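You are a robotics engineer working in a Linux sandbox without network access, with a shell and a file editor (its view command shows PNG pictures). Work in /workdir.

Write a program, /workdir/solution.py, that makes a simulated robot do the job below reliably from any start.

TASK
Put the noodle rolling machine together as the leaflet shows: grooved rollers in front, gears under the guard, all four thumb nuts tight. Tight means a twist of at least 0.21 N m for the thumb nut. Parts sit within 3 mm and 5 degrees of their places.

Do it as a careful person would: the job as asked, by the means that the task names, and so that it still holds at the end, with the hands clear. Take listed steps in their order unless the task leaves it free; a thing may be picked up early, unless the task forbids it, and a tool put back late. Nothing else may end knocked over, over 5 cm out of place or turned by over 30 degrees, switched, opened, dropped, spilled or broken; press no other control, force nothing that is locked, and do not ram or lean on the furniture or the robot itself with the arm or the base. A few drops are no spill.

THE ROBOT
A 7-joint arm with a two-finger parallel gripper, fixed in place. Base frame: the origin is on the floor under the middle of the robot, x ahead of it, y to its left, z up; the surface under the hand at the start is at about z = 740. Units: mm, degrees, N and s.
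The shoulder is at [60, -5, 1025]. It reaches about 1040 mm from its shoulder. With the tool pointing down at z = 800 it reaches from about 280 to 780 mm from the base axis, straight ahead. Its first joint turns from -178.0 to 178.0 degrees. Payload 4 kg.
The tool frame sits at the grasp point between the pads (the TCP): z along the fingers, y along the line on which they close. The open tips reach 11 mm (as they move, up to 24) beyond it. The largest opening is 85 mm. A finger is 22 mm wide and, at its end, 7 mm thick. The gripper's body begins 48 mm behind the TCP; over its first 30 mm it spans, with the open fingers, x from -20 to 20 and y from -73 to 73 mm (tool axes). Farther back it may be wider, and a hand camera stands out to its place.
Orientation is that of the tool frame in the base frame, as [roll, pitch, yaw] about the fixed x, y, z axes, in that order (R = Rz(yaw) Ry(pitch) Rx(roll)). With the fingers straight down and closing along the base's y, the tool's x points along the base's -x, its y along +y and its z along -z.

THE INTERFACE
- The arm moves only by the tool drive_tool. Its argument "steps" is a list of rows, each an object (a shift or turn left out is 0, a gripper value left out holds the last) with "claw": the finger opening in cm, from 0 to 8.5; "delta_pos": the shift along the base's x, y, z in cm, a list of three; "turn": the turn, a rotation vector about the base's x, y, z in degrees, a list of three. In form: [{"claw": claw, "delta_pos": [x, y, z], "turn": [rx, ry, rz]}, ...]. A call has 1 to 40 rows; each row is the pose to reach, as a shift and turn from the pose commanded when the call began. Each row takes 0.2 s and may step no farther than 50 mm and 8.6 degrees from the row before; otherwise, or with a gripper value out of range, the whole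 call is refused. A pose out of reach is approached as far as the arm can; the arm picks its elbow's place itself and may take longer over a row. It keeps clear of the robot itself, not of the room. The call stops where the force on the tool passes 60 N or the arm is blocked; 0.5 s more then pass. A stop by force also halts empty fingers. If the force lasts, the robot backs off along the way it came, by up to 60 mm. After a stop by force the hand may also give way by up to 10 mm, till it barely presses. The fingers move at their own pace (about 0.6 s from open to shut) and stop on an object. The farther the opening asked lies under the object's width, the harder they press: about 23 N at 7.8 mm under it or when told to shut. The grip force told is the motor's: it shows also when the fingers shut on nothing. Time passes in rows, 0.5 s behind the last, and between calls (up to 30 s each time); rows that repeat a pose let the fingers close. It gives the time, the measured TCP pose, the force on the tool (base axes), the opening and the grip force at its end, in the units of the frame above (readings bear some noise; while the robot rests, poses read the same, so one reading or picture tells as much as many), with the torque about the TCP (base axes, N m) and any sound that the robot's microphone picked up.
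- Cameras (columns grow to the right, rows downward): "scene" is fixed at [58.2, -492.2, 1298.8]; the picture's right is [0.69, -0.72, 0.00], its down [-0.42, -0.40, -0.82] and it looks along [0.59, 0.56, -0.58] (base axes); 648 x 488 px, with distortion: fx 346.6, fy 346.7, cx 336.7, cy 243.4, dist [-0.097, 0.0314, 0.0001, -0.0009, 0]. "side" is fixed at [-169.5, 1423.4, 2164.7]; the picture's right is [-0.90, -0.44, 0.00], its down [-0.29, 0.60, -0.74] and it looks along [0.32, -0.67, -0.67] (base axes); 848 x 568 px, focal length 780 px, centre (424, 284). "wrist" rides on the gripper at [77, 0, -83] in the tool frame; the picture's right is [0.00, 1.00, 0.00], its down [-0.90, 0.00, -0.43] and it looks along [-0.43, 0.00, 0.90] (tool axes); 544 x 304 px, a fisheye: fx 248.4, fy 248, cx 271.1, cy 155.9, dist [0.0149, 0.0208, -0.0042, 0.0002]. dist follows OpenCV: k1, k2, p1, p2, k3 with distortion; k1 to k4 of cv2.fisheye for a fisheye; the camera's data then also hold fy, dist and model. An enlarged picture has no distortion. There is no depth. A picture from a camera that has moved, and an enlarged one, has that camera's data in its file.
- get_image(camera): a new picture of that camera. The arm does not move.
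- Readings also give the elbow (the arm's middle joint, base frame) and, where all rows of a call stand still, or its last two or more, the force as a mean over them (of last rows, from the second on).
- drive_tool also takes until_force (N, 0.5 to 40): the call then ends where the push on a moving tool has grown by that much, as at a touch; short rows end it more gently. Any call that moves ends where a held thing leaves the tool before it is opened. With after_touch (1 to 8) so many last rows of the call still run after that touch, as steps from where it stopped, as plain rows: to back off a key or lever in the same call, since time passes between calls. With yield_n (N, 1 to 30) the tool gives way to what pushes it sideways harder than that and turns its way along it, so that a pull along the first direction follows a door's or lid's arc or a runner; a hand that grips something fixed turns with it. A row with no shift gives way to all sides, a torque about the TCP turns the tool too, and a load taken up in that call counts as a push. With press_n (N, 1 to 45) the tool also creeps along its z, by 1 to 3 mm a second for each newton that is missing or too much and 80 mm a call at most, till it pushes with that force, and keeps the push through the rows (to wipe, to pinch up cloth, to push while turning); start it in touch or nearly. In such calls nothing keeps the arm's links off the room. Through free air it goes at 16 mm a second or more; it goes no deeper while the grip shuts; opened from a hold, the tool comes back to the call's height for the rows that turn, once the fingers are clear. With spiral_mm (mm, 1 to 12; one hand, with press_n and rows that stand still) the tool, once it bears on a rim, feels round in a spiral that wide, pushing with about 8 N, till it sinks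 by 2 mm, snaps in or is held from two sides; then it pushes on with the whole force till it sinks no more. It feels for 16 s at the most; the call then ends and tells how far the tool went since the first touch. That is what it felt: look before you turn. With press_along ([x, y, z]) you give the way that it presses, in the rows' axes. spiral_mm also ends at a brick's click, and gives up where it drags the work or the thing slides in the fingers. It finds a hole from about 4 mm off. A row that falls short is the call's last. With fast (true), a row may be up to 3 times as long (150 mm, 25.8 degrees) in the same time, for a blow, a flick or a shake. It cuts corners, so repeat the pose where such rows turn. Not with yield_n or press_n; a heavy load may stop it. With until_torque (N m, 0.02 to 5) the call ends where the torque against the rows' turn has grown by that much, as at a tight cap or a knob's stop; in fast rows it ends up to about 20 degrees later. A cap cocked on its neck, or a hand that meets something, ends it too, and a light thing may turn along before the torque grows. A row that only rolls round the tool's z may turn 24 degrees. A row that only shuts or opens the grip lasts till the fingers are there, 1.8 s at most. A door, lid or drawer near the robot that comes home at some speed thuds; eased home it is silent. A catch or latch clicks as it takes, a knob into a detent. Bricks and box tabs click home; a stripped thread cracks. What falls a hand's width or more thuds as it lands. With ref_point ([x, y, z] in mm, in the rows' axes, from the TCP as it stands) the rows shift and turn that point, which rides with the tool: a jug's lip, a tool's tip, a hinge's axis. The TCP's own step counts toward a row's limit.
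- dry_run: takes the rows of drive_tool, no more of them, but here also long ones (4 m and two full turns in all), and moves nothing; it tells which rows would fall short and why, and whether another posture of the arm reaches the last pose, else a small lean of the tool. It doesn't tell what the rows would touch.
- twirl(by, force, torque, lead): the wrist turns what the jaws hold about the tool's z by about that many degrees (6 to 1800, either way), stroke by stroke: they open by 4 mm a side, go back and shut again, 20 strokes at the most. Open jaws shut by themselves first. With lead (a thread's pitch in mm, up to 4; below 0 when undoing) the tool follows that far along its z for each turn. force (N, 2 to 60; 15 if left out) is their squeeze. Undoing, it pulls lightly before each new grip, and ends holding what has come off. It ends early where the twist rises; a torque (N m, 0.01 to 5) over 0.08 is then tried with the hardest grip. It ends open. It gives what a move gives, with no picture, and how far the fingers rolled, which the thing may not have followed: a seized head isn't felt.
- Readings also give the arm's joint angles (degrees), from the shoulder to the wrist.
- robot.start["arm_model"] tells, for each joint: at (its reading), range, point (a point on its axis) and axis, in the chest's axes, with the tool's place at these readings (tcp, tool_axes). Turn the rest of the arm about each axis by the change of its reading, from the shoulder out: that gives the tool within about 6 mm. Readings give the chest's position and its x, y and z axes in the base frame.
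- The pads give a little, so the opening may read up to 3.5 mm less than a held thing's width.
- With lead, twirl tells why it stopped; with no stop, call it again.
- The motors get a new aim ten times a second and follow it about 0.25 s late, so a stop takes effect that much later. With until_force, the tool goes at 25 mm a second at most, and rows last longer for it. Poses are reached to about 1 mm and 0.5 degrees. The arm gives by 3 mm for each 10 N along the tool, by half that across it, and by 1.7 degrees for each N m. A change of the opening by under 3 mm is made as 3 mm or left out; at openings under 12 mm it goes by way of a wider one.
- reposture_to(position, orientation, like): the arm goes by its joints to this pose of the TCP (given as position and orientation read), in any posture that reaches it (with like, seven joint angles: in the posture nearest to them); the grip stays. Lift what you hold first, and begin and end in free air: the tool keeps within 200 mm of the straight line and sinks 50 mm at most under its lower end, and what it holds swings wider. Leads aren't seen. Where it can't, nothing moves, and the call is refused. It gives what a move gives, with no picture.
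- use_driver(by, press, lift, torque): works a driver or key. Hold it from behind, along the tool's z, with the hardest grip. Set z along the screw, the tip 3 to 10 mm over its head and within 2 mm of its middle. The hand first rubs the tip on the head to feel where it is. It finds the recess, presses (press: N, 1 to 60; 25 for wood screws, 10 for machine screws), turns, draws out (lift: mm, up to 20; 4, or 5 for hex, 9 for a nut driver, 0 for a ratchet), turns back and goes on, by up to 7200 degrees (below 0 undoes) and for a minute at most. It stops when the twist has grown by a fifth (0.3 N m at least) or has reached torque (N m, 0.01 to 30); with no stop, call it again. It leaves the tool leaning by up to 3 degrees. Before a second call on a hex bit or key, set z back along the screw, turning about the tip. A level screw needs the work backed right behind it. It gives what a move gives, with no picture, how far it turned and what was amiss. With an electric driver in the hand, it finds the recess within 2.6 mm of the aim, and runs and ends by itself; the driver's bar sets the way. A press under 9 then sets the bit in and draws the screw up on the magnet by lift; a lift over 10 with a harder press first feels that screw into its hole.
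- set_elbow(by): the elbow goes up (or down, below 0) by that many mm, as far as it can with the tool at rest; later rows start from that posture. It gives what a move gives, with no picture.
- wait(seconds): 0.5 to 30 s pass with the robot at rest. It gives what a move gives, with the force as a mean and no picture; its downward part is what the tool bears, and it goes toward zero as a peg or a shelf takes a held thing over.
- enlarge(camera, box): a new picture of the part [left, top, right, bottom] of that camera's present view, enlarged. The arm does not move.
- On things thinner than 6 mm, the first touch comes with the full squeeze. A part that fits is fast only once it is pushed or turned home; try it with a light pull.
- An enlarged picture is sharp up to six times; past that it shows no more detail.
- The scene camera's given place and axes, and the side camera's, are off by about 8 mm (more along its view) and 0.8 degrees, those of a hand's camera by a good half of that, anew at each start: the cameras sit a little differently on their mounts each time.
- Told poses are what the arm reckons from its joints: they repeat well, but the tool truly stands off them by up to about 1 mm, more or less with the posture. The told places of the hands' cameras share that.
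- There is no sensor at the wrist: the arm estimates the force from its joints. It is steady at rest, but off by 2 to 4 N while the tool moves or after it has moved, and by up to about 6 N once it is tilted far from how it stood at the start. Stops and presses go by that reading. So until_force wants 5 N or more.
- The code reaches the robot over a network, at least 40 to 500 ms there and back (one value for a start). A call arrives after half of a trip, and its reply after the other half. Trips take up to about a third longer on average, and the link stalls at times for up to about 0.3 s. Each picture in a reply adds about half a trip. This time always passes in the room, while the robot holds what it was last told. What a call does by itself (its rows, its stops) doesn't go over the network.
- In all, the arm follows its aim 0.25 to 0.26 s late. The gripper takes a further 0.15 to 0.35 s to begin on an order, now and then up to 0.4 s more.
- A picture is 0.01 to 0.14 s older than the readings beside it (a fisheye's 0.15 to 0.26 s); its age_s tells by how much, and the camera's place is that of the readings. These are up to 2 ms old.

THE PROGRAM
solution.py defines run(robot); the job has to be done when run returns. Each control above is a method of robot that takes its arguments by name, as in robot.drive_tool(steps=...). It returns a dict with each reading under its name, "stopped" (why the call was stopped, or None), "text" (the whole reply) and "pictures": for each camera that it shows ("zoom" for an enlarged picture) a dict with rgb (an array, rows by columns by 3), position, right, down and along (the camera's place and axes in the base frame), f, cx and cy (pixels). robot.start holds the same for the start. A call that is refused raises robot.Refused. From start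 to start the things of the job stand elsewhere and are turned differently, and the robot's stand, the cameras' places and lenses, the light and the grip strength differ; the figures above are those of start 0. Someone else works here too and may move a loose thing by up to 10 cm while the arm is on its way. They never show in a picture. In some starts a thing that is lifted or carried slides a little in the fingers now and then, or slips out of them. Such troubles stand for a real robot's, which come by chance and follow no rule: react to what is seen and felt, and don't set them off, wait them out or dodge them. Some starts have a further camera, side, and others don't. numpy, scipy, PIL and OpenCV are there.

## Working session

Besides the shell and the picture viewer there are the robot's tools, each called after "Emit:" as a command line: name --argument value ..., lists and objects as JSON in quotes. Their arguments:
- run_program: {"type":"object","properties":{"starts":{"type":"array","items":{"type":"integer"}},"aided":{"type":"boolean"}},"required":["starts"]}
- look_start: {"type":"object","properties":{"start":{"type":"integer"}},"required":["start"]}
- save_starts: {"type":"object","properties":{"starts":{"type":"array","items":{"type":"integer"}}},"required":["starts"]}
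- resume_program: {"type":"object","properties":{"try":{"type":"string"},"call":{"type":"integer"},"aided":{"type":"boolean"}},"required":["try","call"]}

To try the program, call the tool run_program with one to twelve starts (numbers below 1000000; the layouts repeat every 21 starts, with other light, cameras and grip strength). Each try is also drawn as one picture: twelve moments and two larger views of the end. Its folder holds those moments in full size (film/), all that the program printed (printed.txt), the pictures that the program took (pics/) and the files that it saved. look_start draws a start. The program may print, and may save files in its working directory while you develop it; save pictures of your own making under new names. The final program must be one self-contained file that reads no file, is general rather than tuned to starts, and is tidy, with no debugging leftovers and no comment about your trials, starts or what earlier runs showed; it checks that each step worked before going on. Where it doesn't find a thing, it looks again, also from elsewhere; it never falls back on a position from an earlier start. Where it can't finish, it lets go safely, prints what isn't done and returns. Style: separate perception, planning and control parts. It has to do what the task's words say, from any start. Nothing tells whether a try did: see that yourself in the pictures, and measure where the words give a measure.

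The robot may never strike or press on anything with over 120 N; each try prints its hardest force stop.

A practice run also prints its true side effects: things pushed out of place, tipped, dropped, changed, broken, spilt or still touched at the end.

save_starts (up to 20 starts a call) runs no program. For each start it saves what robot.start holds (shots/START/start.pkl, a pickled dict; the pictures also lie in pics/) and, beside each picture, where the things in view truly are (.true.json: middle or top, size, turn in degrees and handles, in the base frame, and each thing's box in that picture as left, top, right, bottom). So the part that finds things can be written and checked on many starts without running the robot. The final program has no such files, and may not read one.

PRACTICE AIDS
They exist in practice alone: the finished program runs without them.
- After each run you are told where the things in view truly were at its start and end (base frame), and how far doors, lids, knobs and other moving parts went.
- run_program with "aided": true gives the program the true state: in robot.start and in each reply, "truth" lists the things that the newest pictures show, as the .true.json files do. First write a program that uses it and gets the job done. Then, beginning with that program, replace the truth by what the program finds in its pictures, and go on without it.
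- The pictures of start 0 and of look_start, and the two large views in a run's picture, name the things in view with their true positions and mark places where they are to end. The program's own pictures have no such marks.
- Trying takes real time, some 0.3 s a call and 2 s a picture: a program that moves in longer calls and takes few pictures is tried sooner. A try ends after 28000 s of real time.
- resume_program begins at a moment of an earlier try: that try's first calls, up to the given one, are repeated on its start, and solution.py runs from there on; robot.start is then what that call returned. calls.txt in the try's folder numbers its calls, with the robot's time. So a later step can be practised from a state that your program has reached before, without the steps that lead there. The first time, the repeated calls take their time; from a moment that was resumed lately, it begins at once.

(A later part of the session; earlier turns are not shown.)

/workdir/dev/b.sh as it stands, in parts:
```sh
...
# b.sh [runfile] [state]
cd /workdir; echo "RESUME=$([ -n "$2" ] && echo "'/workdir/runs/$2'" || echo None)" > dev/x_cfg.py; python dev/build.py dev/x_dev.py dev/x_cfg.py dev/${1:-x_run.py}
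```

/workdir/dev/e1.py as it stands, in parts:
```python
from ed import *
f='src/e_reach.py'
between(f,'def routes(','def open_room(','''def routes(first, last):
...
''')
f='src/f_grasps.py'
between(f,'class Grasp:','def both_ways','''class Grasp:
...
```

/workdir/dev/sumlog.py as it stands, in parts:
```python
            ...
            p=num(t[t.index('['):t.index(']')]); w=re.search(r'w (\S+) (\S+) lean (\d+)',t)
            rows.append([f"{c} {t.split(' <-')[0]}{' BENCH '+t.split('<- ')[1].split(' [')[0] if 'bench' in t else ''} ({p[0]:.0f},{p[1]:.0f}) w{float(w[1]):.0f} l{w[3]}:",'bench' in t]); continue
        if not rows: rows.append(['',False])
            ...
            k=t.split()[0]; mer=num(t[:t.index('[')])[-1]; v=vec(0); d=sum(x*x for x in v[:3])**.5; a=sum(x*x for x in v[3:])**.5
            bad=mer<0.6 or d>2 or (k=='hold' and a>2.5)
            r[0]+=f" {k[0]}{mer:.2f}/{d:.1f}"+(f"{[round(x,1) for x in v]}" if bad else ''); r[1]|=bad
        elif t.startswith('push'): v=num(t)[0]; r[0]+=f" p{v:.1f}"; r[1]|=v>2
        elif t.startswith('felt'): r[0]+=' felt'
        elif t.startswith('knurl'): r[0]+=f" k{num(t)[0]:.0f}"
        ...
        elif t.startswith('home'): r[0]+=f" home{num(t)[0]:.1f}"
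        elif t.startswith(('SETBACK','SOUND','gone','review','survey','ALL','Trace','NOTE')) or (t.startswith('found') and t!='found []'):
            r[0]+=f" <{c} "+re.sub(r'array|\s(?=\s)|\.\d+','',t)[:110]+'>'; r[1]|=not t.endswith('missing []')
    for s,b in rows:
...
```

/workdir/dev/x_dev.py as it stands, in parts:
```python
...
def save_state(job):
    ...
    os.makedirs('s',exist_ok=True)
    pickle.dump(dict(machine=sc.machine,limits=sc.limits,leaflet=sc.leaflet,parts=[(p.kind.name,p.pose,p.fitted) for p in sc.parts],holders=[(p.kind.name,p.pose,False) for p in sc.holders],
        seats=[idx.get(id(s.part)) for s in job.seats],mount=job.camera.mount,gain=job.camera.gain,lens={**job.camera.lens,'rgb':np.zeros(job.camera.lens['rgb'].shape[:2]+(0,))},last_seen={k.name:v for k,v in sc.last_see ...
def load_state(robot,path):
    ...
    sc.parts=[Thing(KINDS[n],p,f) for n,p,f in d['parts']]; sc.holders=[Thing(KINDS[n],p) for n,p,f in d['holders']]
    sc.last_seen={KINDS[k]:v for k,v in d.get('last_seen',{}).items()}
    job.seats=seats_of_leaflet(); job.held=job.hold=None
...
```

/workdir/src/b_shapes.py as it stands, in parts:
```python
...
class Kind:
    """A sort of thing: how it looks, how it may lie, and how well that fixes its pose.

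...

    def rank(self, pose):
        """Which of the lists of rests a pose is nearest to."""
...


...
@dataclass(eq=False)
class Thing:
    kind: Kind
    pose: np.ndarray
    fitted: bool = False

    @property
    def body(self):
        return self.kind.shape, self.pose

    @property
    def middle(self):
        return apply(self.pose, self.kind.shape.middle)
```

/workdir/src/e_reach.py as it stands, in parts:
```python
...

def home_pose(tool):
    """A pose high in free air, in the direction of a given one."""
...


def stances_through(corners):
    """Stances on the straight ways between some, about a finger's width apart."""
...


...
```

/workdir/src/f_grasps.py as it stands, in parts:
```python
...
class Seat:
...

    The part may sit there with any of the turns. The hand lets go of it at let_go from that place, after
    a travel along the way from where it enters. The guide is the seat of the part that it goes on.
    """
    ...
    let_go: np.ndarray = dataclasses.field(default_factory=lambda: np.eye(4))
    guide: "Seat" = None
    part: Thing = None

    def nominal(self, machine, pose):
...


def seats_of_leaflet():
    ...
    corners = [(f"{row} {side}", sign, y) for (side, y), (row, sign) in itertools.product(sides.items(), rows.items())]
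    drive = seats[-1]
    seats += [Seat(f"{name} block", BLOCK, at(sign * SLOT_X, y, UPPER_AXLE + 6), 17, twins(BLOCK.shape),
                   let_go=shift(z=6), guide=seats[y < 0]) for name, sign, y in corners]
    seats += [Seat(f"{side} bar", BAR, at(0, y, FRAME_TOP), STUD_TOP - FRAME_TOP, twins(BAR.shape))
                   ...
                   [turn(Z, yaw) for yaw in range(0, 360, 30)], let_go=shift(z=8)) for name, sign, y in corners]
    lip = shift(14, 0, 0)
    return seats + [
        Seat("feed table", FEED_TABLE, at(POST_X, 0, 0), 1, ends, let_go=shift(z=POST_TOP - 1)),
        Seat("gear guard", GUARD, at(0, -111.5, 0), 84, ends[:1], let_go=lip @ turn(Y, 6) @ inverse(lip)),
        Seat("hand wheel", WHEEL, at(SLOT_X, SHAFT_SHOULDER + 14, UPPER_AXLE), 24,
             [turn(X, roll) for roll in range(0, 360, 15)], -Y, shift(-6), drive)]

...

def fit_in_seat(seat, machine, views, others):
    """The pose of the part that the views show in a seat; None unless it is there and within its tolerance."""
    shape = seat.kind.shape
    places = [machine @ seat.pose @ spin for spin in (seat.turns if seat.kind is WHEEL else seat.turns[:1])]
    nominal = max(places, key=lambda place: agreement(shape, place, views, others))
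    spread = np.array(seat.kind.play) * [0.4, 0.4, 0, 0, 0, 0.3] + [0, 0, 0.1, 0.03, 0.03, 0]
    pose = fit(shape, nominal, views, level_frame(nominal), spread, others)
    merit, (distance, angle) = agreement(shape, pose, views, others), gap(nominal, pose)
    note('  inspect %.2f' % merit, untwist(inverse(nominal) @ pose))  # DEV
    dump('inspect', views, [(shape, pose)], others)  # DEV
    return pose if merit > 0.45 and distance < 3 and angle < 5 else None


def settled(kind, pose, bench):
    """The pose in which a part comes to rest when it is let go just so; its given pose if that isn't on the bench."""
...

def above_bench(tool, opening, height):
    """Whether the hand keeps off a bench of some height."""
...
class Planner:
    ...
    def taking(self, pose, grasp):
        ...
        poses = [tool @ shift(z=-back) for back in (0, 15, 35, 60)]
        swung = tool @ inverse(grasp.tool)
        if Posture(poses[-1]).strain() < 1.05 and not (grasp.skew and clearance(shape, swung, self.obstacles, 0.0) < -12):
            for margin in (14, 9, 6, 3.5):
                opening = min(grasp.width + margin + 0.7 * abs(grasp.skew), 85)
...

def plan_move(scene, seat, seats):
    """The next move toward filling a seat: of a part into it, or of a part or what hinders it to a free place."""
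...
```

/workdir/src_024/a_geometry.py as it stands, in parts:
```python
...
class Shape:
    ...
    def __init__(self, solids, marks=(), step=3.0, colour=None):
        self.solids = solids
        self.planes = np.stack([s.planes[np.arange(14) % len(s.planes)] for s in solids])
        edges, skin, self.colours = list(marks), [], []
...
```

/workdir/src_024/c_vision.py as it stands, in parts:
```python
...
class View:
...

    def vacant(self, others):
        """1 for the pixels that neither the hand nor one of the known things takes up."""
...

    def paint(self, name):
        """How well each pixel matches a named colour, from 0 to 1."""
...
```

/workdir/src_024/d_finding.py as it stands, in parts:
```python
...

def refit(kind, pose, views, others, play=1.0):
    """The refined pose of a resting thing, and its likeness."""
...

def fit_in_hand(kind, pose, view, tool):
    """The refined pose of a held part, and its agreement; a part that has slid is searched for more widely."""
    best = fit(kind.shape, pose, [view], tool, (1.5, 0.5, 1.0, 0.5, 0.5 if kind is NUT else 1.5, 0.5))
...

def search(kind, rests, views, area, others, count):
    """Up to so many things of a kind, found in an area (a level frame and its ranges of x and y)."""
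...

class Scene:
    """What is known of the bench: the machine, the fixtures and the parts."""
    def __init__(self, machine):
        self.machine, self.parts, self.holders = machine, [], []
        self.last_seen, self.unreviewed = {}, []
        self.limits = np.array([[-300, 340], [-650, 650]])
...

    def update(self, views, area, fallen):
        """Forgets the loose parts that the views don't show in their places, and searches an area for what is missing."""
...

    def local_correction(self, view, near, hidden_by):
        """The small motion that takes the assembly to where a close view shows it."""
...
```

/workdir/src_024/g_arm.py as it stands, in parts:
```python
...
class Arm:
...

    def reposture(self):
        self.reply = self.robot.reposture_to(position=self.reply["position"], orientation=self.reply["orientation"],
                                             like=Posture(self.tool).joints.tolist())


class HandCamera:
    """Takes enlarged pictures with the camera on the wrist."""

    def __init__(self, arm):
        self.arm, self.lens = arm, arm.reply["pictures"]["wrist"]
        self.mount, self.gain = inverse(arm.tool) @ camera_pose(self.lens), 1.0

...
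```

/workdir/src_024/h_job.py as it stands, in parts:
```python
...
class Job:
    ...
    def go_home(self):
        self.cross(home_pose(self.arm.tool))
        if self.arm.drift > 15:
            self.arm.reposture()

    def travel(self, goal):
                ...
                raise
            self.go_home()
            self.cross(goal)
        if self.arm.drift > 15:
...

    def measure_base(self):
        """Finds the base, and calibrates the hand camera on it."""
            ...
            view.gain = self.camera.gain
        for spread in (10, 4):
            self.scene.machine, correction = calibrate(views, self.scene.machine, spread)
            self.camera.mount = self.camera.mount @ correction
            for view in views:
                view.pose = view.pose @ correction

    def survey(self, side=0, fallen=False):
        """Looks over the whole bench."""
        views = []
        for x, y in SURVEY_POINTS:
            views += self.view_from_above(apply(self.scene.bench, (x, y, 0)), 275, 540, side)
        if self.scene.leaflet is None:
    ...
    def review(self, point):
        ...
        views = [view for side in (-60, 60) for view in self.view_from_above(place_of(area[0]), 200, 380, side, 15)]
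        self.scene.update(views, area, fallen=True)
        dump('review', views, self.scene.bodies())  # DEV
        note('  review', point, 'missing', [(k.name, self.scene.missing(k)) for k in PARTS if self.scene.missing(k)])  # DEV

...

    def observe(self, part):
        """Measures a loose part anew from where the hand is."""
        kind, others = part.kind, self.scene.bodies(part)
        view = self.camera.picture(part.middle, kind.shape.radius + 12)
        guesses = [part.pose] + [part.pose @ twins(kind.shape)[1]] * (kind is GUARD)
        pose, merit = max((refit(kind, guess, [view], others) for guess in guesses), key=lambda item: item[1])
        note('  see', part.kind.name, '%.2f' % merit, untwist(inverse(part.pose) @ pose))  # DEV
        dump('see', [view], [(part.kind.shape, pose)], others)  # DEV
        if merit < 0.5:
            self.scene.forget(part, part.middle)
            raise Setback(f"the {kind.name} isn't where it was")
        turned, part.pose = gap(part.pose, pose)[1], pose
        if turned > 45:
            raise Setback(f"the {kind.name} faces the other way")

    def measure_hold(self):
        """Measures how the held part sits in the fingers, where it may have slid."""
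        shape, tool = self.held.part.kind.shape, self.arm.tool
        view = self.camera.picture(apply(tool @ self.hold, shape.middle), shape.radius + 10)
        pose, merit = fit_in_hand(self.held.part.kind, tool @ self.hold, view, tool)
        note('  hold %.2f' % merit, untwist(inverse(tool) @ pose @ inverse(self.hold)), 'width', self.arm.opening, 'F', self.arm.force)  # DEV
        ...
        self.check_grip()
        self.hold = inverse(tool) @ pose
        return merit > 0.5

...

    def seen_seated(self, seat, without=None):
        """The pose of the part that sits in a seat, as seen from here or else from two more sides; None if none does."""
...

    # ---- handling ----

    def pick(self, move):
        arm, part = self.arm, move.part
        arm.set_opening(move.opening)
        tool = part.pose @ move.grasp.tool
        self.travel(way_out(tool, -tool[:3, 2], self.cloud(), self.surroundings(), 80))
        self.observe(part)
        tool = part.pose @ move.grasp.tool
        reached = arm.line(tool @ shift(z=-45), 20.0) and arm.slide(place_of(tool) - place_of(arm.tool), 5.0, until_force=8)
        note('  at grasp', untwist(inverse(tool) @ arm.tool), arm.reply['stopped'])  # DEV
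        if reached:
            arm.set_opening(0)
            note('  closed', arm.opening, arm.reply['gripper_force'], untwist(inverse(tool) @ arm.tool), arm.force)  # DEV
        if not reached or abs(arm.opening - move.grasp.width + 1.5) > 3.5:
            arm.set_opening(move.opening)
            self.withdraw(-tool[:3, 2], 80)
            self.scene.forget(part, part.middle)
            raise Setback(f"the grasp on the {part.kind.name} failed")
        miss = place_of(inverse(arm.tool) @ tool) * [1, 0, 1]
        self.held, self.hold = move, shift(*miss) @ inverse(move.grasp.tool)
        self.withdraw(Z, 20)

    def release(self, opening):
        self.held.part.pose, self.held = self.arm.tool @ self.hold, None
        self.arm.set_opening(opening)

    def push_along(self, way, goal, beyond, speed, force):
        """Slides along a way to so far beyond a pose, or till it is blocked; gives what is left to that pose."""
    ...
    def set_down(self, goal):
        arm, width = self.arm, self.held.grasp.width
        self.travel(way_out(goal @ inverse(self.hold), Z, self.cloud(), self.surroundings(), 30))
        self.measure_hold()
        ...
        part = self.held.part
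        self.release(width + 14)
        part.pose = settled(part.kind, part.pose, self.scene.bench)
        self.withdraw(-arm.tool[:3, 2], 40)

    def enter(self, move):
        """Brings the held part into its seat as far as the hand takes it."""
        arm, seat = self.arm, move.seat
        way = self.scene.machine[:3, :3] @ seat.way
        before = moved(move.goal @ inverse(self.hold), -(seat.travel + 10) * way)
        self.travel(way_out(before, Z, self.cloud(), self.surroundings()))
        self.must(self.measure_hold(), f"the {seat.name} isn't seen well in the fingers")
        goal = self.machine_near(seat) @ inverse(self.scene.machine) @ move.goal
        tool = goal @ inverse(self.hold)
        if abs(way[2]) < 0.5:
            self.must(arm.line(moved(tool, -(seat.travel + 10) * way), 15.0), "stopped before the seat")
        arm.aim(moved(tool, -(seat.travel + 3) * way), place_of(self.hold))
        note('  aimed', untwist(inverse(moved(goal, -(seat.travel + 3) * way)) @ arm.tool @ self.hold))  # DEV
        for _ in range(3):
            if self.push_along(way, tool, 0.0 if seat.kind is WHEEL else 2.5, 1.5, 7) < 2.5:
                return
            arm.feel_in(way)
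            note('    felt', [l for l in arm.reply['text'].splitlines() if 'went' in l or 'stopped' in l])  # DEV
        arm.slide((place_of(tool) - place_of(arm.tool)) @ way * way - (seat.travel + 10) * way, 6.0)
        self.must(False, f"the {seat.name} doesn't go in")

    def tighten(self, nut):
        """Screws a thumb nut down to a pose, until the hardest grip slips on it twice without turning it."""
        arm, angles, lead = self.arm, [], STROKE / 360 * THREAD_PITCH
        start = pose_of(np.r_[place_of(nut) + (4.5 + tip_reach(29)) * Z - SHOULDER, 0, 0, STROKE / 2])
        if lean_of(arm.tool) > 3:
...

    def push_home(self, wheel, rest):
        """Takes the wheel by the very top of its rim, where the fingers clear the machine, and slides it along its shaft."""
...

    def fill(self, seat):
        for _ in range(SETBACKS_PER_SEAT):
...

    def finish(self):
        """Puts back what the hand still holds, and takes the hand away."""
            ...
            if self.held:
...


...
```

```bash
cd /workdir/dev && export OMP_NUM_THREADS=1 && cat > e2.py <<'E'
from ed import *
f='src/f_grasps.py'
between(f,'        swung = tool @ inverse(grasp.tool)','            for margin in','''        if grasp.skew:
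            before, after = (clearance(shape, at, self.obstacles, 0.0) for at in (pose, tool @ inverse(grasp.tool)))
            if after < before - 8:
                return best
        if Posture(poses[-1]).strain() < 1.05:
''')
sub(f,'''def plan_move(scene, seat, seats):''','''def plan_rescue(scene, seats):
    """A move, to a free place, of a part that the growing machine would shut in; None if there is no such part."""
    for part in scene.loose():
        own = [k for k, seat in enumerate(seats) if seat.kind is part.kind and seat.part is None]
        if own and np.linalg.norm(part.middle - place_of(scene.machine)) < 260:
            later = Planner(scene, part, scene.loose())
            later.obstacles += [(seat.kind.shape, scene.machine @ seat.pose) for seat in seats[:own[-1]] if seat.part is None]
            if not any(later.taking(part.pose, grasp)[0] < 2.5 for _, grasp in later.grasps(part.pose)):
                move = Planner(scene, part).to_bench(seats[own[0]])
                if move:
                    return move
    return None


def plan_move(scene, seat, seats):''')
sub(f,'''def above_bench(''','''def way_up(part, tool, opening, obstacles):
    """The direction in which to lift a part: straight up, unless something hangs over it."""
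    def room(way):
        steps = [distance * way for distance in (8, 16, 28)]
        return min(hand_room([moved(tool, step) for step in steps], opening, obstacles),
                   *(clearance(part.kind.shape, moved(part.pose, step), obstacles, 0.0) + 1.5 for step in steps))

    slanted = [unit(Z + slope * heading(side)) for slope in (0.6, 1.5) for side in range(0, 360, 45)]
    return Z if room(Z) > 0 else max([Z] + slanted, key=room)


def above_bench(''')
sub(f,'''    The part may sit there with any of the turns. The hand lets go of it at let_go from that place, after
    a travel along the way from where it enters. The guide is the seat of the part that it goes on.''',
'''    The part may sit there with any of the turns. The hand brings it to let_go from that place, after a travel
    along the way from where it enters, and presses so much further. The guide is the seat of the part that it goes on.''')
sub(f,'''    guide: "Seat" = None
''','''    guide: "Seat" = None
    press: float = 2.5
''')
sub(f,'let_go=shift(z=6), guide=seats[y < 0])','let_go=shift(z=6), guide=seats[y < 0], press=0)')
sub(f,'    drive = seats[-1]\n','    drive, lip = seats[-1], shift(14, 0, 0)\n')
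sub(f,'    lip = shift(14, 0, 0)\n','')
sub(f,'84, ends[:1], let_go=lip @ turn(Y, 6) @ inverse(lip)),','82, ends[:1], press=0,\n             let_go=shift(-1.2, 0, 2) @ lip @ turn(Y, 6) @ inverse(lip)),')
sub(f,'-Y, shift(-6), drive)]','-Y, shift(-6), drive, 0)]')
between(f,'def fit_in_seat(','def settled(','''def fit_in_seat(seat, machine, views, others):
    """The pose of a part in a seat that best explains the views, and how well it does."""
    shape = seat.kind.shape
    places = [machine @ seat.pose @ spin for spin in (seat.turns if seat.kind is WHEEL else seat.turns[:1])]
    nominal = max(places, key=lambda place: agreement(shape, place, views, others))
    spread = np.array(seat.kind.play) * [0.6, 0.4, 0, 0, 0, 0.3] + [0, 0, 0.1, 0.03, 0.03, 0]
    pose = fit(shape, nominal, views, level_frame(nominal), spread, others)
    note('  inspect %.2f' % agreement(shape, pose, views, others), untwist(inverse(nominal) @ pose))  # DEV
    dump('inspect', views, [(shape, pose)], others)  # DEV
    return pose, agreement(shape, pose, views, others)


''')

f='src/b_shapes.py'
sub(f,'''    fitted: bool = False

''','''    fitted: bool = False
    perched: bool = False

    @property
    def play(self):
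        """How far its pose may be off, in a level frame."""
        return np.maximum(self.kind.play, (0, 0, 5, 7, 7, 0) if self.perched else 0)

''')
sub(f,'''    def rank(self, pose):''','''    @property
    def leaning(self):
        """The rests, and poses tilted from them as when the thing leans on something."""
        tilts = [np.eye(4)] + [turn(axis, 25) for axis in (X, -X, Y, -Y)]
        return [resting(self.shape, tilt @ rest) for rests in self.rests for rest in rests[::1 + len(rests) // 4] for tilt in tilts]

    def rank(self, pose):''')
sub(f,'''    """A sort of thing: how it looks''','''    """A sort of thing: how it looks''')
sub(f,'''class Thing:
''','''class Thing:
    """A thing that was seen. A perched one doesn't lie flat on the bench."""
''')

f='src/c_vision.py'
between(f,'    def vacant(self, others):','    def paint(','''    def vacant(self, others, colour=None):
        """1 for the pixels that neither the hand nor a known thing takes up; with a colour, only solids of it count."""
        mask = np.ones(self.rgb.shape[:2], np.uint8)
        for shape, pose in self.screens + list(others):
            for solid in shape.solids:
                corners = apply(pose, solid.wire(1000 if isinstance(solid, Box) else solid.radius / 2))
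                counts = colour is None or (solid.colour or shape.colour) in (colour, None)
                if counts and apply(inverse(self.pose), corners)[:, 2].min() > 2:
                    cv2.fillConvexPoly(mask, cv2.convexHull(np.rint(self.project(corners)).astype(np.int32)), 0)
        mask[[0, -1]] = mask[:, [0, -1]] = 0
        return mask

''')
sub('src/a_geometry.py','        self.solids = solids\n','        self.solids, self.colour = solids, colour\n')

f='src/d_finding.py'
between(f,'def refit(','def fit_in_hand(','''def refit(thing, views, others):
    """Refines the pose of a resting thing, and gives its likeness."""
    thing.pose = fit(thing.kind.shape, thing.pose, views, level_frame(thing.pose), thing.play, others)
    return likeness(thing.kind, thing.pose, views, others)


''')
between(f,'def search(','class Scene:','''def guesses(kind, rests, views, area, others, perched):
    """Rough poses of a kind, with their merits, in an area (a level frame and its ranges of x and y)."""
    shape, found = kind.shape, []
    for view in views:
        view = coarse(shape, view, place_of(area[0]))
        grain, vacant = view.grain(place_of(area[0])), view.vacant(others, kind.colour if perched else None)
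        spots = grid(*area, 2 * grain)
        mask = cv2.morphologyEx((view.paint(kind.colour) > 0.5) * vacant, cv2.MORPH_OPEN, np.ones((3, 3)))
        reach = 2 * int((75 if kind is RACK else 0.15 * shape.radius + 4) / grain) + 1
        pixels = view.project(spots + Z * apply(rests[0], shape.middle)[2] * 1.5)
        spots = spots[(nearest_pixel(cv2.dilate(mask, np.ones((reach, reach))), pixels) > 0) & view.contains(pixels)]
        yaws = spaced(0, kind.period, np.degrees((7 if perched else 4.5) * grain / shape.radius))
        turned = [turn(Z, yaw) @ rest for rest in rests for yaw in (yaws[:1] if kind is NUT and abs(rest[2, 2]) > 0.99 else yaws)]
        if len(spots):
            found += sweep(shape, kind.colour, turned, view, spots, vacant)
    return found


def search(kind, rests, views, areas, others, count, perched=False):
    """Things of a kind that the views show in some areas, the likeliest first, with their likenesses."""
    shape, tried, found = kind.shape, [], []
    rough = [guess for area in areas for guess in guesses(kind, rests, views, area, others, perched)]
    for merit, pose in sorted(rough, key=lambda item: -item[0]):
        if merit < 0.75 or len(tried) >= 2 * count + (25 if perched else 5):
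            break
        if all(abs(old[2, 3] - pose[2, 3]) > 4 or
               shape.distance(apply(inverse(old) @ pose, shape.sketch)).max() > 0.1 * shape.radius + 2 for old in tried):
            tried.append(pose)
            thing, seen_in = Thing(kind, pose, perched=perched), sightings(kind, pose, views, others)
            if seen_in:
                found.append((refit(thing, seen_in, others), thing))
    return sorted(found, key=lambda item: -item[0])
DEBUG = []  # DEV


''')
sub(f,'self.last_seen, self.unreviewed = {}, []','self.last_seen, self.unreviewed, self.misses = {}, [], []')
between(f,'    def update(self, views, area, fallen):','    def local_correction(','''    def plausible(self, thing):
        """Whether a thing can be where it seems to be: on the bench, in free room, and not twice looked for in vain."""
        local = apply(inverse(self.bench), thing.middle)[:2]
        return ((local > self.limits[:, 0] + 5).all() and (local < self.limits[:, 1] - 5).all()
                and sum(np.linalg.norm(thing.middle - miss) < 20 for miss in self.misses) < 2
                and all(np.linalg.norm(thing.middle - other.middle) > 15 for other in self.parts if other.kind is thing.kind)
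                and (thing.kind in (RACK, STAND) or clearance(*thing.body, self.bodies(), 0.0) > -4))

    def admit(self, found, least):
        for merit, thing in found:
            DEBUG.append((thing.kind.name, merit, self.plausible(thing), thing))  # DEV
            if merit > least and self.missing(thing.kind) and self.plausible(thing):
                (self.parts if thing.kind in PARTS else self.holders).append(thing)
                note('  found', thing.kind.name, thing.middle, thing.kind.rank(thing.pose), thing.perched, '%.2f' % merit) if self.last_seen else None  # DEV

    def update(self, views, area, fallen):
        """Forgets the loose parts that the views don't show in their places, and searches an area for what is missing."""
        for part in self.loose():
            others, points = self.bodies(part), apply(part.pose, part.kind.shape.sketch)
            seen_in = [view for view in views if view.shows(points, others).mean() > 0.7][:3]
            if seen_in and likeness(part.kind, part.pose, seen_in, others) < 0.4 and refit(part, seen_in, others) < 0.45:
                note('  gone', part.kind.name, part.middle)  # DEV
                self.forget(part, part.middle)
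        for kind in PARTS[:7] + [RACK, STAND] * (not self.parts) + PARTS[7:]:
            if self.missing(kind):
                rests = sum(kind.rests, []) if fallen or kind is WHEEL else kind.rests[0]
                self.admit(search(kind, rests, views, [area], self.bodies(), self.missing(kind)), 0.55 if fallen else 0.45)
        if not any(map(self.missing, PARTS)):
            self.unreviewed = []

    def find_perched(self, views, area):
        """Searches for missing parts that lean on something, or lie on the machine."""
        areas = [(area[0] @ shift(z=height), *area[1:]) for height in (3, 15)]
        areas += [(self.machine @ shift(z=height), (-90, 100), (-125, 115)) for height in (45, 70, 90, 110)]
        for kind in PARTS:
            if self.missing(kind):
                self.admit(search(kind, kind.leaning, views, areas, self.bodies(), self.missing(kind), True), 0.6)

''')
E
python e2.py; cat > t_rev.py <<'E'
from scenes import *
NM={id(k.shape):k for k in PARTS+[RACK,STAND]}
def scene_at(run,call,tag='review'):
    fs=sorted(glob.glob(f'/workdir/runs/{run}/d/*_{call}_{tag}.pkl')); D=[load_dump(f) for f in fs]
    st=max((f for f in glob.glob(f'/workdir/runs/{run}/s/*.pkl') if int(os.path.basename(f)[:-4])<=call),key=lambda f:int(os.path.basename(f)[:-4]))
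    sc=from_state(st)[0]; fitted=[p for p in sc.parts if p.fitted]
    sc.parts=[Thing(NM[id(s)],p,any(gap(p,q.pose)[0]<3 for q in fitted)) for s,p in D[0][1] if id(s) in NM and NM[id(s)] in PARTS]
    return sc,[d[0] for d in D]
if __name__=='__main__':
  ims=[]
  for a in sys.argv[1:]:
    run,call,*drop=a.split(':'); sc,views=scene_at(run,int(call))
    l=[l for l in open(f'/workdir/runs/{run}/log.txt') if l.startswith(f'[{call}]   review')][0]; pt=np.array([float(x) for x in l.split('review [')[1].split(']')[0].split()])
    for d in drop: sc.parts.remove([p for p in sc.parts if d in p.kind.name][-1])
    area=sc.area_round(pt,170); DEBUG.clear(); t0=time.time(); n=len(sc.parts); sc.update(views,area,True); t1=time.time(); k=len(DEBUG); sc.find_perched(views,area)
    print(a,'%.0f %.0f s'%(t1-t0,time.time()-t1),[(round(m,2),int(p)) for _,m,p,t in DEBUG[:k]][:5],'perched',[(round(m,2),int(p)) for _,m,p,t in DEBUG[k:]][:5],[(t.kind.name,apply(inverse(sc.machine),t.middle),t.pose[2,:3]) for t in sc.parts[n:]])
    for t in sc.parts[n:]:
        if t.perched:
          for v in views:
            im=draw(v,[t.body],2,False,sc.bodies(t)); u=v.project(t.middle)*2; r=int(2.8*t.kind.shape.radius/v.grain(t.middle))+20
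            ims.append(cv2.resize(cv2.getRectSubPix(im,(2*r,2*r),tuple(map(float,u))),(260,260)))
  if ims: mont(ims,'/workdir/pics/a.png',6)
E
grep -h "review \[" ../runs/024_start7/log.txt | head -4 | cut -c1-100;  timeout 550 python t_rev.py 024_start4:370 024_start4:385 024_start4:491 024_start4:496 024_start4:500:nut 024_start0:158:drive 024_start0:446:nut 024_start0:226:block
```

```text
[573]   review [432.25 415.68 799.84] missing []
[582]   review [454.59 393.42 785.84] missing [('gear guard', 1)]
[587]   review [654.59 393.42 785.84] missing [('gear guard', 1)]
[591]   review [454.59 593.42 785.84] missing [('gear guard', 1)]
024_start4:370 0 12 s [] perched [(0.88, 1), (0.86, 0), (0.86, 0), (0.85, 0), (0.85, 0)] [('thumb nut', array([  -6.5 , -115.91,   11.92]), array([-0.29, -0.38,  0.88]))]
024_start4:385 0 21 s [] perched [(0.86, 1), (0.85, 0), (0.85, 0), (0.85, 0), (0.84, 0)] [('thumb nut', array([  -7.28, -115.1 ,    9.97]), array([0.38, 0.16, 0.91]))]
024_start4:491 0 4 s [] perched [(0.88, 1), (0.83, 0), (0.79, 0), (0.77, 0), (0.76, 1)] [('thumb nut', array([ 101.16, -407.07,    4.69]), array([ 0.42,  0.91, -0.03]))]
024_start4:496 0 36 s [] perched [(0.95, 0), (0.94, 0), (0.86, 0), (0.73, 0), (0.6, 0)] []
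024_start4:500:nut 1 44 s [(0.52, 0), (0.49, 0), (0.4, 0), (0.36, 0), (0.36, 0)] perched [(0.95, 1), (0.93, 0), (0.93, 0), (0.93, 0), (0.91, 0)] [('thumb nut', array([  -7.94, -115.8 ,    9.88]), array([ 0.47, -0.2 ,  0.86]))]
024_start0:158:drive 1 0 s [(np.float64(0.76), 1), (np.float64(0.48), 0), (np.float64(0.45), 0), (np.float64(0.39), 0), (np.float64(0.36), 0)] perched [] [('drive roller', array([ 29.28, 248.1 ,   9.93]), array([-0.,  0.,  1.]))]
024_start0:446:nut 1 0 s [(0.98, 1), (0.65, 0), (0.62, 0), (0.6, 0), (0.58, 0)] perched [] [('thumb nut', array([-116.42, -252.71,   -6.56]), array([ 0., -0.,  1.]))]
024_start0:226:block 1 0 s [(0.89, 1), (0.88, 0), (0.8, 0), (0.77, 0), (0.74, 0)] perched [] [('bearing block', array([-124.02, -500.5 ,   -3.11]), array([0., 0., 1.]))]
```

View /workdir/pics/a.png

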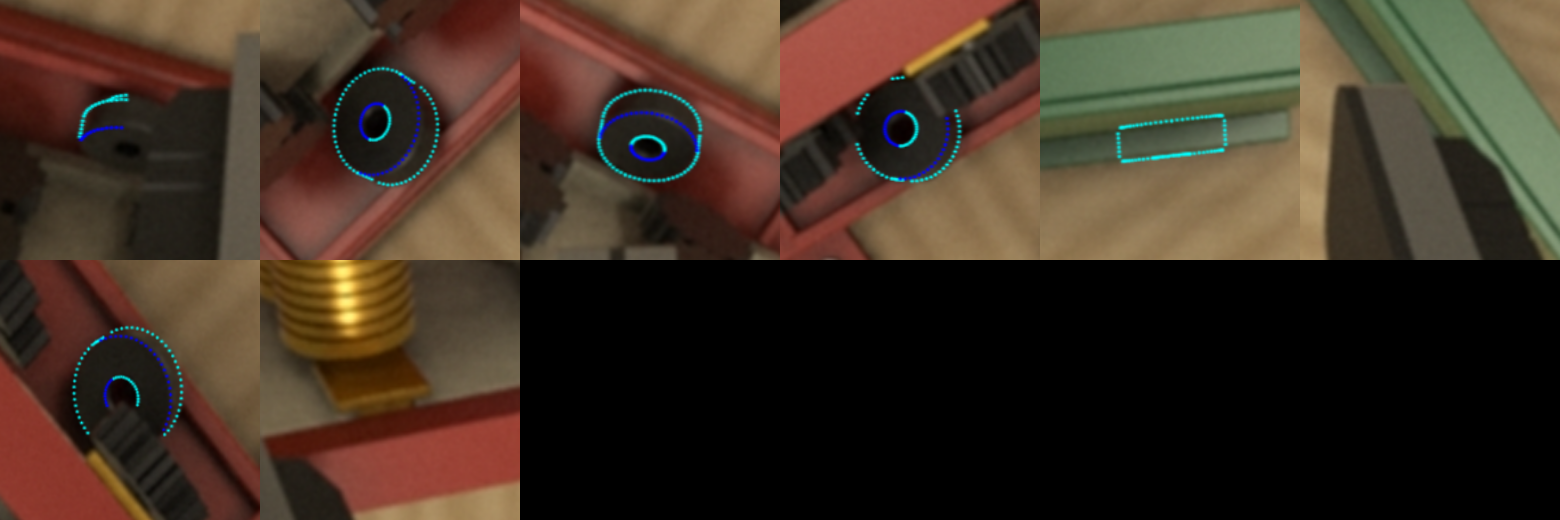

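```bash
cd /workdir/dev && export OMP_NUM_THREADS=1 && cat > e3.py <<'E'
from ed import *
f='src/d_finding.py'
sub(f,'def guesses(kind, rests, views, area, others, perched):','def guesses(kind, rests, views, area, others, beneath):')
sub(f,'view.vacant(others, kind.colour if perched else None)','view.vacant(others) * view.vacant(beneath, kind.colour)')
sub(f,'(7 if perched else 4.5)','(7 if beneath else 4.5)')
between(f,'def search(','        if all(abs(old','''def search(kind, rests, views, areas, count, others, beneath=()):
    """Things of a kind that the views show in some areas, the likeliest first, with their likenesses.

    They lie beside the other things, or perched on those that are beneath.
    """
    shape, tried, found = kind.shape, [], []
    rough = [guess for area in areas for guess in guesses(kind, rests, views, area, others, beneath)]
    others = [*others, *beneath]
    for merit, pose in sorted(rough, key=lambda item: -item[0]):
        if merit < 0.75 or len(tried) >= 2 * count + (25 if beneath else 5):
            break
''')
sub(f,'Thing(kind, pose, perched=perched)','Thing(kind, pose, perched=bool(beneath))')
sub(f,'[area], self.bodies(), self.missing(kind))','[area], self.missing(kind), self.bodies())')
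sub(f,'''        for kind in PARTS:
            if self.missing(kind):
                self.admit(search(kind, kind.leaning, views, areas, self.bodies(), self.missing(kind), True), 0.6)
''','''        beneath = self.assembly() + [holder.body for holder in self.holders]
        for kind in PARTS:
            if self.missing(kind):
                others = [(LEAFLET, self.leaflet)] + [part.body for part in self.loose()]
                self.admit(search(kind, kind.leaning, views, areas, self.missing(kind), others, beneath), 0.62)
''')
sub(f,'''    """The refined pose of a held part, and its agreement''','''    """The refined pose of a held part, and its agreement''')

f='src/g_arm.py'
between(f,'    def reposture(self):','class HandCamera','''    def reposture(self):
        """Brings the joints into the posture with the elbow up; tells whether they can get there."""
        try:
            self.reply = self.robot.reposture_to(position=self.reply["position"], orientation=self.reply["orientation"],
                                                 like=Posture(self.tool).joints.tolist())
        except self.robot.Refused:
            return False
        return True


''')
f='src/e_reach.py'
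between(f,'def home_pose(','def stances_through','''def home_pose(tool, lean=0.0):
    """A pose high in free air, in the direction of a given one; the tool may lean outward about the wrist."""
    home = pose_of(np.r_[400 * heading(np.clip(bearing(stance_of(tool)), -45, 45)) + 95 * Z, 0, 0, 0])
    return home @ shift(z=-WRIST_TO_TCP) @ turn(Y, lean) @ shift(z=WRIST_TO_TCP)


''')

f='src/h_job.py'
sub(f,'''        if self.arm.drift > 15:
            self.arm.reposture()
''','''        if self.arm.drift > 15 and not self.arm.reposture():
            self.cross(home_pose(self.arm.tool, lean=65))  # the wrist can turn over only where it is nearly straight
            self.arm.reposture()
            self.cross(home_pose(self.arm.tool))
''')
between(f,'    def measure_base(self):','        self.go_home()\n        for side, slant','''    def far_views(self):
        """Views from the cameras in the room, and then from the hand's, high over several sides."""
        yield from (fixed_view(picture) for name, picture in self.arm.robot.start["pictures"].items() if name != "wrist")
        for side in both_ways(45):
            stances = stances_through([stance_of(self.arm.tool, self.arm.roll), np.r_[480 * heading(side) + 110 * Z, 0, 0, 0]])
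            self.arm.follow([self.arm.tool] + [pose_of(stance) for stance in stances])
            yield self.camera.picture(apply(self.arm.tool, 400 * Z), 450)

    def measure_base(self):
        for machine in map(find_base, self.far_views()):
            if machine is not None and self.calibrate_on(machine):
                return
        raise Impasse("the base is nowhere to be seen")

    def calibrate_on(self, machine):
        """Measures the base and the hand camera's place together, from close views; tells whether these show the base."""
        self.scene, middle, views = Scene(machine), apply(machine, (0, -10, 40)), []
''')
between(f,'        for spread in (10, 4):','    def survey(','''        for spread in (10, 4):
            found = calibrate(views, self.scene.machine, spread)
            if found is None:
                return False
            self.scene.machine, correction = found
            self.camera.mount = self.camera.mount @ correction
            for view in views:
                view.pose = view.pose @ correction
        return True

''')
sub(f,'''        self.scene.update(views, area, fallen=True)
''','''        self.scene.update(views, area, fallen=True)
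        self.scene.find_perched(views, area)
''')
between(f,'    def observe(self, part):','    def measure_hold','''    def observe(self, part):
        """Measures a loose part anew from where the hand is."""
        kind, others = part.kind, self.scene.bodies(part)
        view = self.camera.picture(part.middle, kind.shape.radius + 12)
        turns = twins(kind.shape)[:2 if kind is GUARD and kind.rank(part.pose) == 0 else 1]
        guesses = [dataclasses.replace(part, pose=part.pose @ spin) for spin in turns]
        merit, seen = max(((refit(guess, [view], others), guess) for guess in guesses), key=lambda item: item[0])
        note('  see', part.kind.name, '%.2f' % merit, untwist(inverse(part.pose) @ seen.pose))  # DEV
        dump('see', [view], [seen.body], others)  # DEV
        if merit < 0.5:
            self.scene.misses.append(part.middle)
            self.scene.forget(part, part.middle)
            raise Setback(f"the {kind.name} isn't where it was")
        if kind is NUT:
            seen.pose = seen.pose @ turn(Z, -untwist(inverse(part.pose) @ seen.pose)[5])
        turned, part.pose = gap(part.pose, seen.pose)[1], seen.pose
        if turned > 15:
            raise Setback(f"the {kind.name} lies otherwise than it seemed")

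''')
sub(f,'''        self.hold = inverse(tool) @ pose
        return merit > 0.5''','''        if merit > 0.5:
            self.hold = inverse(tool) @ pose
        return merit > 0.5''')
between(f,'    def seen_seated(','    # ---- handling','''    def seen_seated(self, seat, without=None, least=0.45):
        """The pose of the part that is in a seat, as seen from here or else from two more sides; None if none is."""
        shape, others = seat.kind.shape, self.scene.bodies(without)
        middle = apply(self.scene.machine @ seat.pose, shape.middle)
        for side in (None, -60, 60):
            views = ([self.camera.picture(middle, shape.radius + 25)] if side is None else
                     self.view_from_above(middle, shape.radius + 25, 150 + 1.5 * shape.radius, side, 25))
            pose, merit = fit_in_seat(seat, self.scene.machine, views, others) if views else (None, 0)
            if merit > least:
                return pose
        return None

''')
between(f,'    def pick(self, move):','    def release(','''    def pick(self, move):
        arm, part, grasp = self.arm, move.part, move.grasp
        arm.set_opening(move.opening)
        tool = grasp.on(part.pose)
        self.travel(way_out(tool, -tool[:3, 2], self.cloud(), self.surroundings(), 80))
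        self.observe(part)
        tool = grasp.on(part.pose)
        reached = arm.line(tool @ shift(z=-45), 20.0) and arm.slide(place_of(tool) - place_of(arm.tool), 5.0, until_force=8)
        note('  at grasp', untwist(inverse(tool) @ arm.tool), arm.reply['stopped'])  # DEV
        if reached:
            arm.set_opening(0)
            note('  closed', arm.opening, arm.reply['gripper_force'], untwist(inverse(tool) @ arm.tool), arm.force)  # DEV
        excess, askew = arm.opening - grasp.width, 0.6 * abs(grasp.skew)
        if not reached or not -min(5, grasp.width - 0.3) < excess < 2 + askew:
            arm.set_opening(move.opening)
            self.withdraw(-tool[:3, 2], 80)
            self.scene.forget(part, part.middle)
            raise Setback(f"the grasp on the {part.kind.name} failed")
        if grasp.skew:
            jammed = dataclasses.replace(grasp, skew=grasp.skew * rise(excess, 0, askew))
            part.pose = tool @ inverse(jammed.on(part.pose)) @ part.pose
        miss = place_of(inverse(arm.tool) @ tool) * [1, 0, 1]
        self.held, self.hold = move, shift(*miss) @ inverse(tool) @ part.pose
        self.withdraw(way_up(part, tool, arm.opening, self.scene.obstacles(part)), 20)

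''')
sub(f,'''        self.release(width + 14)
        part.pose = settled(part.kind, part.pose, self.scene.bench)
''','''        self.release(arm.opening + 14)
        part.pose = settled(part.kind, part.pose, self.scene.bench)
        part.perched = min(abs(part.pose[2] - self.scene.bench[2] @ rest).max() for rest in sum(part.kind.rests, [])) > 3
''')
sub(f,'arm, width = self.arm, self.held.grasp.width\n','arm = self.arm\n')
between(f,'    def enter(self, move):','    def tighten(','''    def enter(self, move):
        """Brings the held part into its seat as far as the hand takes it; gives the tool's pose for that."""
        arm, seat = self.arm, move.seat
        way = self.scene.machine[:3, :3] @ seat.way
        before = moved(move.goal @ inverse(self.hold), -(seat.travel + 10) * way)
        self.travel(way_out(before, Z, self.cloud(), self.surroundings()))
        self.must(self.measure_hold(), f"the {seat.name} isn't seen well in the fingers")
        goal = self.machine_near(seat) @ inverse(self.scene.machine) @ move.goal
        tool = goal @ inverse(self.hold)
        if abs(way[2]) < 0.5:
            self.must(arm.line(moved(tool, -(seat.travel + 10) * way), 15.0), "stopped before the seat")
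        arm.aim(moved(tool, -(seat.travel + 3) * way), place_of(self.hold))
        note('  aimed', untwist(inverse(moved(goal, -(seat.travel + 3) * way)) @ arm.tool @ self.hold))  # DEV
        for nudge in ((0, 0, 8), (0, 1.2, 8), (1.2, 0.5, 8), (-1.2, 0.5, 8)):
            if seat.kind is GUARD:  # its foot is too far from the fingers to be felt in
                arm.aim(moved(tool, self.scene.machine[:3, :3] @ nudge), place_of(self.hold))
            if self.push_along(way, tool, seat.press, 1.5, 7) < 2.5:
                return tool
            if seat.kind is not GUARD:
                arm.feel_in(way)
                note('    felt', [l for l in arm.reply['text'].splitlines() if 'went' in l or 'stopped' in l])  # DEV
        arm.slide((place_of(tool) - place_of(arm.tool)) @ way * way - (seat.travel + 10) * way, 6.0)
        self.must(False, f"the {seat.name} doesn't go in")

''')
between(f,'    def push_home(','    def fill(self, seat):','''    def slide_home(self, part, goal):
        """Pinches the wheel or a roller at its very top, where the fingers clear the machine, and slides it along its axis."""
        arm, axis = self.arm, self.scene.machine[:3, 1]
        closing, width, height = (axis, 16, 36.5) if part.kind is WHEEL else (np.cross(axis, Z), 32, -2)
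        rest = (place_of(goal) - place_of(part.pose)) @ axis
        top = place_of(part.pose) + (height + tip_reach(width)) * Z
        tool = min((frame(top, np.cross(s * closing, -Z), s * closing, -Z) for s in SIGNS), key=lambda pose: Posture(pose).strain())
        arm.set_opening(width + 9)
        self.travel(moved(tool, 40 * Z))
        arm.aim(moved(tool, 10 * Z), np.zeros(3))
        arm.slide(-10 * Z, 3.0, until_force=8)
        arm.set_opening(0)
        note('  home', arm.opening, rest, untwist(inverse(tool) @ arm.tool), arm.force)  # DEV
        for _ in range(2):
            self.push_along(np.sign(rest) * axis, moved(tool, rest * axis), 0.3, 1.5, 7)
        arm.set_opening(width + 5)
        self.withdraw(Z, 60)

    def install(self, move):
        arm, seat, part, machine = self.arm, move.seat, move.part, self.scene.machine
        tool = self.enter(move)
        if seat.kind is GUARD:
            tool = moved(tool, -2 * machine[:3, 1])
            arm.aim(tool, place_of(self.hold))
            self.push_along(-Z, tool, 2.7, 1.0, 5)
        self.release(move.grasp.width + {FEED_TABLE: 4, GUARD: 6}.get(seat.kind, 8))
        let_go, nominal = part.pose, machine @ seat.nominal(machine, part.pose)
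        part.pose = let_go if seat.kind is WHEEL else nominal
        if seat.kind is NUT and not any(self.tighten(shift(*let_go[:2, 3], nominal[2, 3])) for _ in range(2)):
            self.withdraw(Z, 60)
            self.scene.forget(part, part.middle)
            raise Setback(f"the {seat.name} doesn't get tight")
        self.withdraw(-arm.tool[:3, 2], 30 if seat.kind is WHEEL else 60)
        if seat.kind is WHEEL:
            self.slide_home(part, nominal)
        self.confirm(seat, part)

    def confirm(self, seat, part):
        """Checks that a part is in its seat, and sets right what is only out along its axis."""
        for tries_left in (2, 1, 0):
            pose = self.seen_seated(seat, part)
            if pose is None:
                self.scene.forget(part, part.middle)
                raise Setback(f"the {seat.name} isn't seen in its place")
            part.pose, nominal = pose, self.scene.machine @ seat.nominal(self.scene.machine, pose)
            distance, angle = gap(nominal, pose)
            if distance < 1.8 or not tries_left or seat.kind not in (WHEEL, DRIVE, GROOVED) or seat.pose[2, 3] < UPPER_AXLE:
                break
            self.slide_home(part, nominal)
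        if distance > 3 or angle > 5:
            raise Setback(f"the {seat.name} is out of its place")
        seat.part, part.fitted = part, True

    # ---- the job as a whole ----

    def recover(self, seat):
        """Looks for what was lost: in the seat, if it was lost over that, and round about."""
        scene = self.scene
        while scene.unreviewed:
            point = scene.unreviewed.pop()
            over_seat = np.linalg.norm((point - place_of(scene.machine @ seat.pose))[:2]) < 40
            pose = self.seen_seated(seat, least=0.7) if over_seat and scene.missing(seat.kind) and seat.kind is not NUT else None
            if pose is not None:
                scene.parts.append(Thing(seat.kind, pose))
                return self.confirm(seat, scene.parts[-1])
            self.review(point)

    def advance(self, seat):
        """Carries out one move toward filling a seat."""
        if self.held is None:
            self.recover(seat)
            if seat.part is not None:
                return
            self.look_for(seat.kind)
            move = plan_rescue(self.scene, self.seats) or plan_move(self.scene, seat, self.seats)
            if move is None:
                raise Impasse(f"no way is found to fetch the {seat.name}")
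            note(seat.name, '<-', move.part.kind.name, move.part.middle, 'seat' if move.seat else 'bench', 'w', move.grasp.width, move.opening, 'lean %.0f' % lean_of(move.part.pose @ move.grasp.tool), 'skew', move.grasp.skew, 't', self.arm.reply['time_s'])  # DEV
            self.pick(move)
        move = self.held
        move.attempts += 1
        if move.attempts > 2:
            self.set_down(move.part.pose)
        elif move.seat:
            self.install(move)
        else:
            self.set_down(move.goal)

''')
between(f,'    def finish(self):','def run(','''    def finish(self):
        """Puts back what the hand still holds, or else lowers it where it is, and takes the hand away."""
        arm = self.arm
        with contextlib.suppress(Setback, arm.robot.Refused):
            if self.held:
                self.set_down(self.held.part.pose)
        with contextlib.suppress(Setback, arm.robot.Refused):
            if self.held:
                arm.slide((BENCH_HEIGHT - arm.tool[2, 3]) * Z, 5.0, until_force=6)
                self.release(arm.opening + 14)
            if self.scene:
                self.get_clear()
                self.cross(home_pose(arm.tool))


''')
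f='dev/x_dev.py'
sub(f,"parts=[(p.kind.name,p.pose,p.fitted) for p in sc.parts],","parts=[(p.kind.name,p.pose,p.fitted) for p in sc.parts],perched=[p.perched for p in sc.parts],")
sub(f,"    sc.last_seen=","    for p,k in zip(sc.parts,d.get('perched',[])): p.perched=k\n    sc.last_seen=")
E
python e3.py; cat >> x_dev.py <<'E'
def final_truth(robot,job):
    T={}
    for cam in ('scene','wrist','side'):
        try: r=robot.get_image(camera=cam)
        except Exception: continue
        t=r.get('truth') or []
        for k in (t['things'] if isinstance(t,dict) else t): T[(k['name'],tuple(k['centre']))]=k
    if not T or not job.scene: return
    M=job.scene.machine; rows=[]
    for k in T.values():
        if k['name'] not in KINDS: continue
        c=apply(inverse(M),k['centre']); d,s=min(((c-apply(s.pose,s.kind.shape.middle),s) for s in job.seats if s.kind.name==k['name']),key=lambda x:np.linalg.norm(x[0])); rows.append((s.name,d,k['centre']))
    m=np.median([d for _,d,_ in rows],axis=0)
    note('TRUTH n=%d bias'%len(rows),m.round(1),[(n,(d-m).round(1).tolist() if np.linalg.norm(d)<20 else c) for n,d,c in rows if np.linalg.norm(d-m)>1.7])
E
echo "    final_truth(robot,job)" >> x_run.py
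python - <<'E'
from ed import *
sub('dev/sumlog.py',"'ALL','Trace','NOTE')) or (t.startswith('found') and t!='found []'):","'ALL','Trace','NOTE','TRUTH','found')):")
sub('dev/sumlog.py',"t)[:110]+'>'","t)[:110]+'>' if 'TRUTH' not in t else ' '+t")
sub('dev/sumlog.py',"l{w[3]}:\"","l{w[3]}{' sk'+t.split('skew ')[1].split()[0] if 'skew' in t and 'skew 0' not in t else ''}:\"")
sub('dev/sumlog.py',"r[1]|=v>2\n","r[1]|=v>2 and 'frame' not in r[0] and 'bar' not in r[0]\n")
sub('dev/sumlog.py',"bad=mer<0.6 or d>2 or","bad=mer<0.6 or d>(3 if k!='inspect' else 1.8) or")
E
cat > t5.py <<'E'
from scenes import *
for i in range(20):
    sc=scene_of(i)
    if sc:
        t0=time.time(); m=plan_rescue(sc,seats_of_leaflet()); print(i,m and (m.part.kind.name,m.grasp.width,round(lean_of(m.grasp.on(m.part.pose))),round(lean_of(m.goal@m.grasp.tool)),m.part.kind.rank(m.goal)),'%.1f'%(time.time()-t0),end='; ')
print(home_pose(shift(500,0,900),65),Posture(home_pose(shift(500,0,900),65)).joints)
E
python t5.py; python t_plan.py late 0; grep -n "sum(part.kind.rests" ../src/h_job.py;  timeout 500 python t_rev.py 024_start4:370 024_start4:491 024_start7:582 024_start7:587
```

```text
0 None 0.2; 1 None 0.1; 2 None 0.5; 3 None 0.1; 4 None 0.1; 5 None 0.3; 6 None 0.1; 7 None 0.3; 8 None 0.1; 9 None 0.1; 10 None 0.1; 11 None 0.2; 12 None 0.7; 14 ('hand wheel', 24, 28, 71, 0) 2.6; 17 None 0.2; 19 None 0.7; [[   0.42    0.      0.91  740.5 ]
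 [   0.     -1.      0.      0.  ]
 [   0.91    0.     -0.42 1298.7 ]
 [   0.      0.      0.      1.  ]] [ 0.   11.75  0.   79.61 -0.   23.64  0.  ]
0:  [feed table: feed table->bench w2+14 c5.5 sk0 lean 30/30 0s] [hand wheel: hand wheel->bench w16+35 c3.8 sk-30 lean 38/0 2s]
280:        part.perched = min(abs(part.pose[2] - self.scene.bench[2] @ rest).max() for rest in sum(part.kind.rests, [])) > 3
024_start4:370 0 11 s [] perched [(0.88, 1), (0.86, 0), (0.86, 0), (0.85, 0), (0.85, 0)] [('thumb nut', array([  -6.5 , -115.91,   11.92]), array([-0.29, -0.38,  0.88]))]
024_start4:491 0 2 s [] perched [(0.76, 1), (0.72, 0), (0.7, 0), (0.7, 0), (0.7, 0)] [('thumb nut', array([  -2.46, -120.31,   12.77]), array([-0.05,  0.9 , -0.44]))]
024_start7:582 2 11 s [(0.86, 0), (0.82, 0), (0.82, 0), (0.78, 0), (0.71, 0)] perched [(0.95, 1), (0.93, 0), (0.9, 0), (0.87, 0), (0.85, 0)] [('gear guard', array([   0.69, -145.51,    6.94]), array([-0.97,  0.01, -0.23]))]
024_start7:587 1 6 s [(0.81, 0), (0.77, 0), (0.76, 0), (0.76, 0), (0.74, 0)] perched [(0.98, 0), (0.97, 0), (0.95, 0), (0.93, 1), (0.93, 0)] [('gear guard', array([  -0.57, -150.35,   11.4 ]), array([ 0.97, -0.01,  0.26]))]
```

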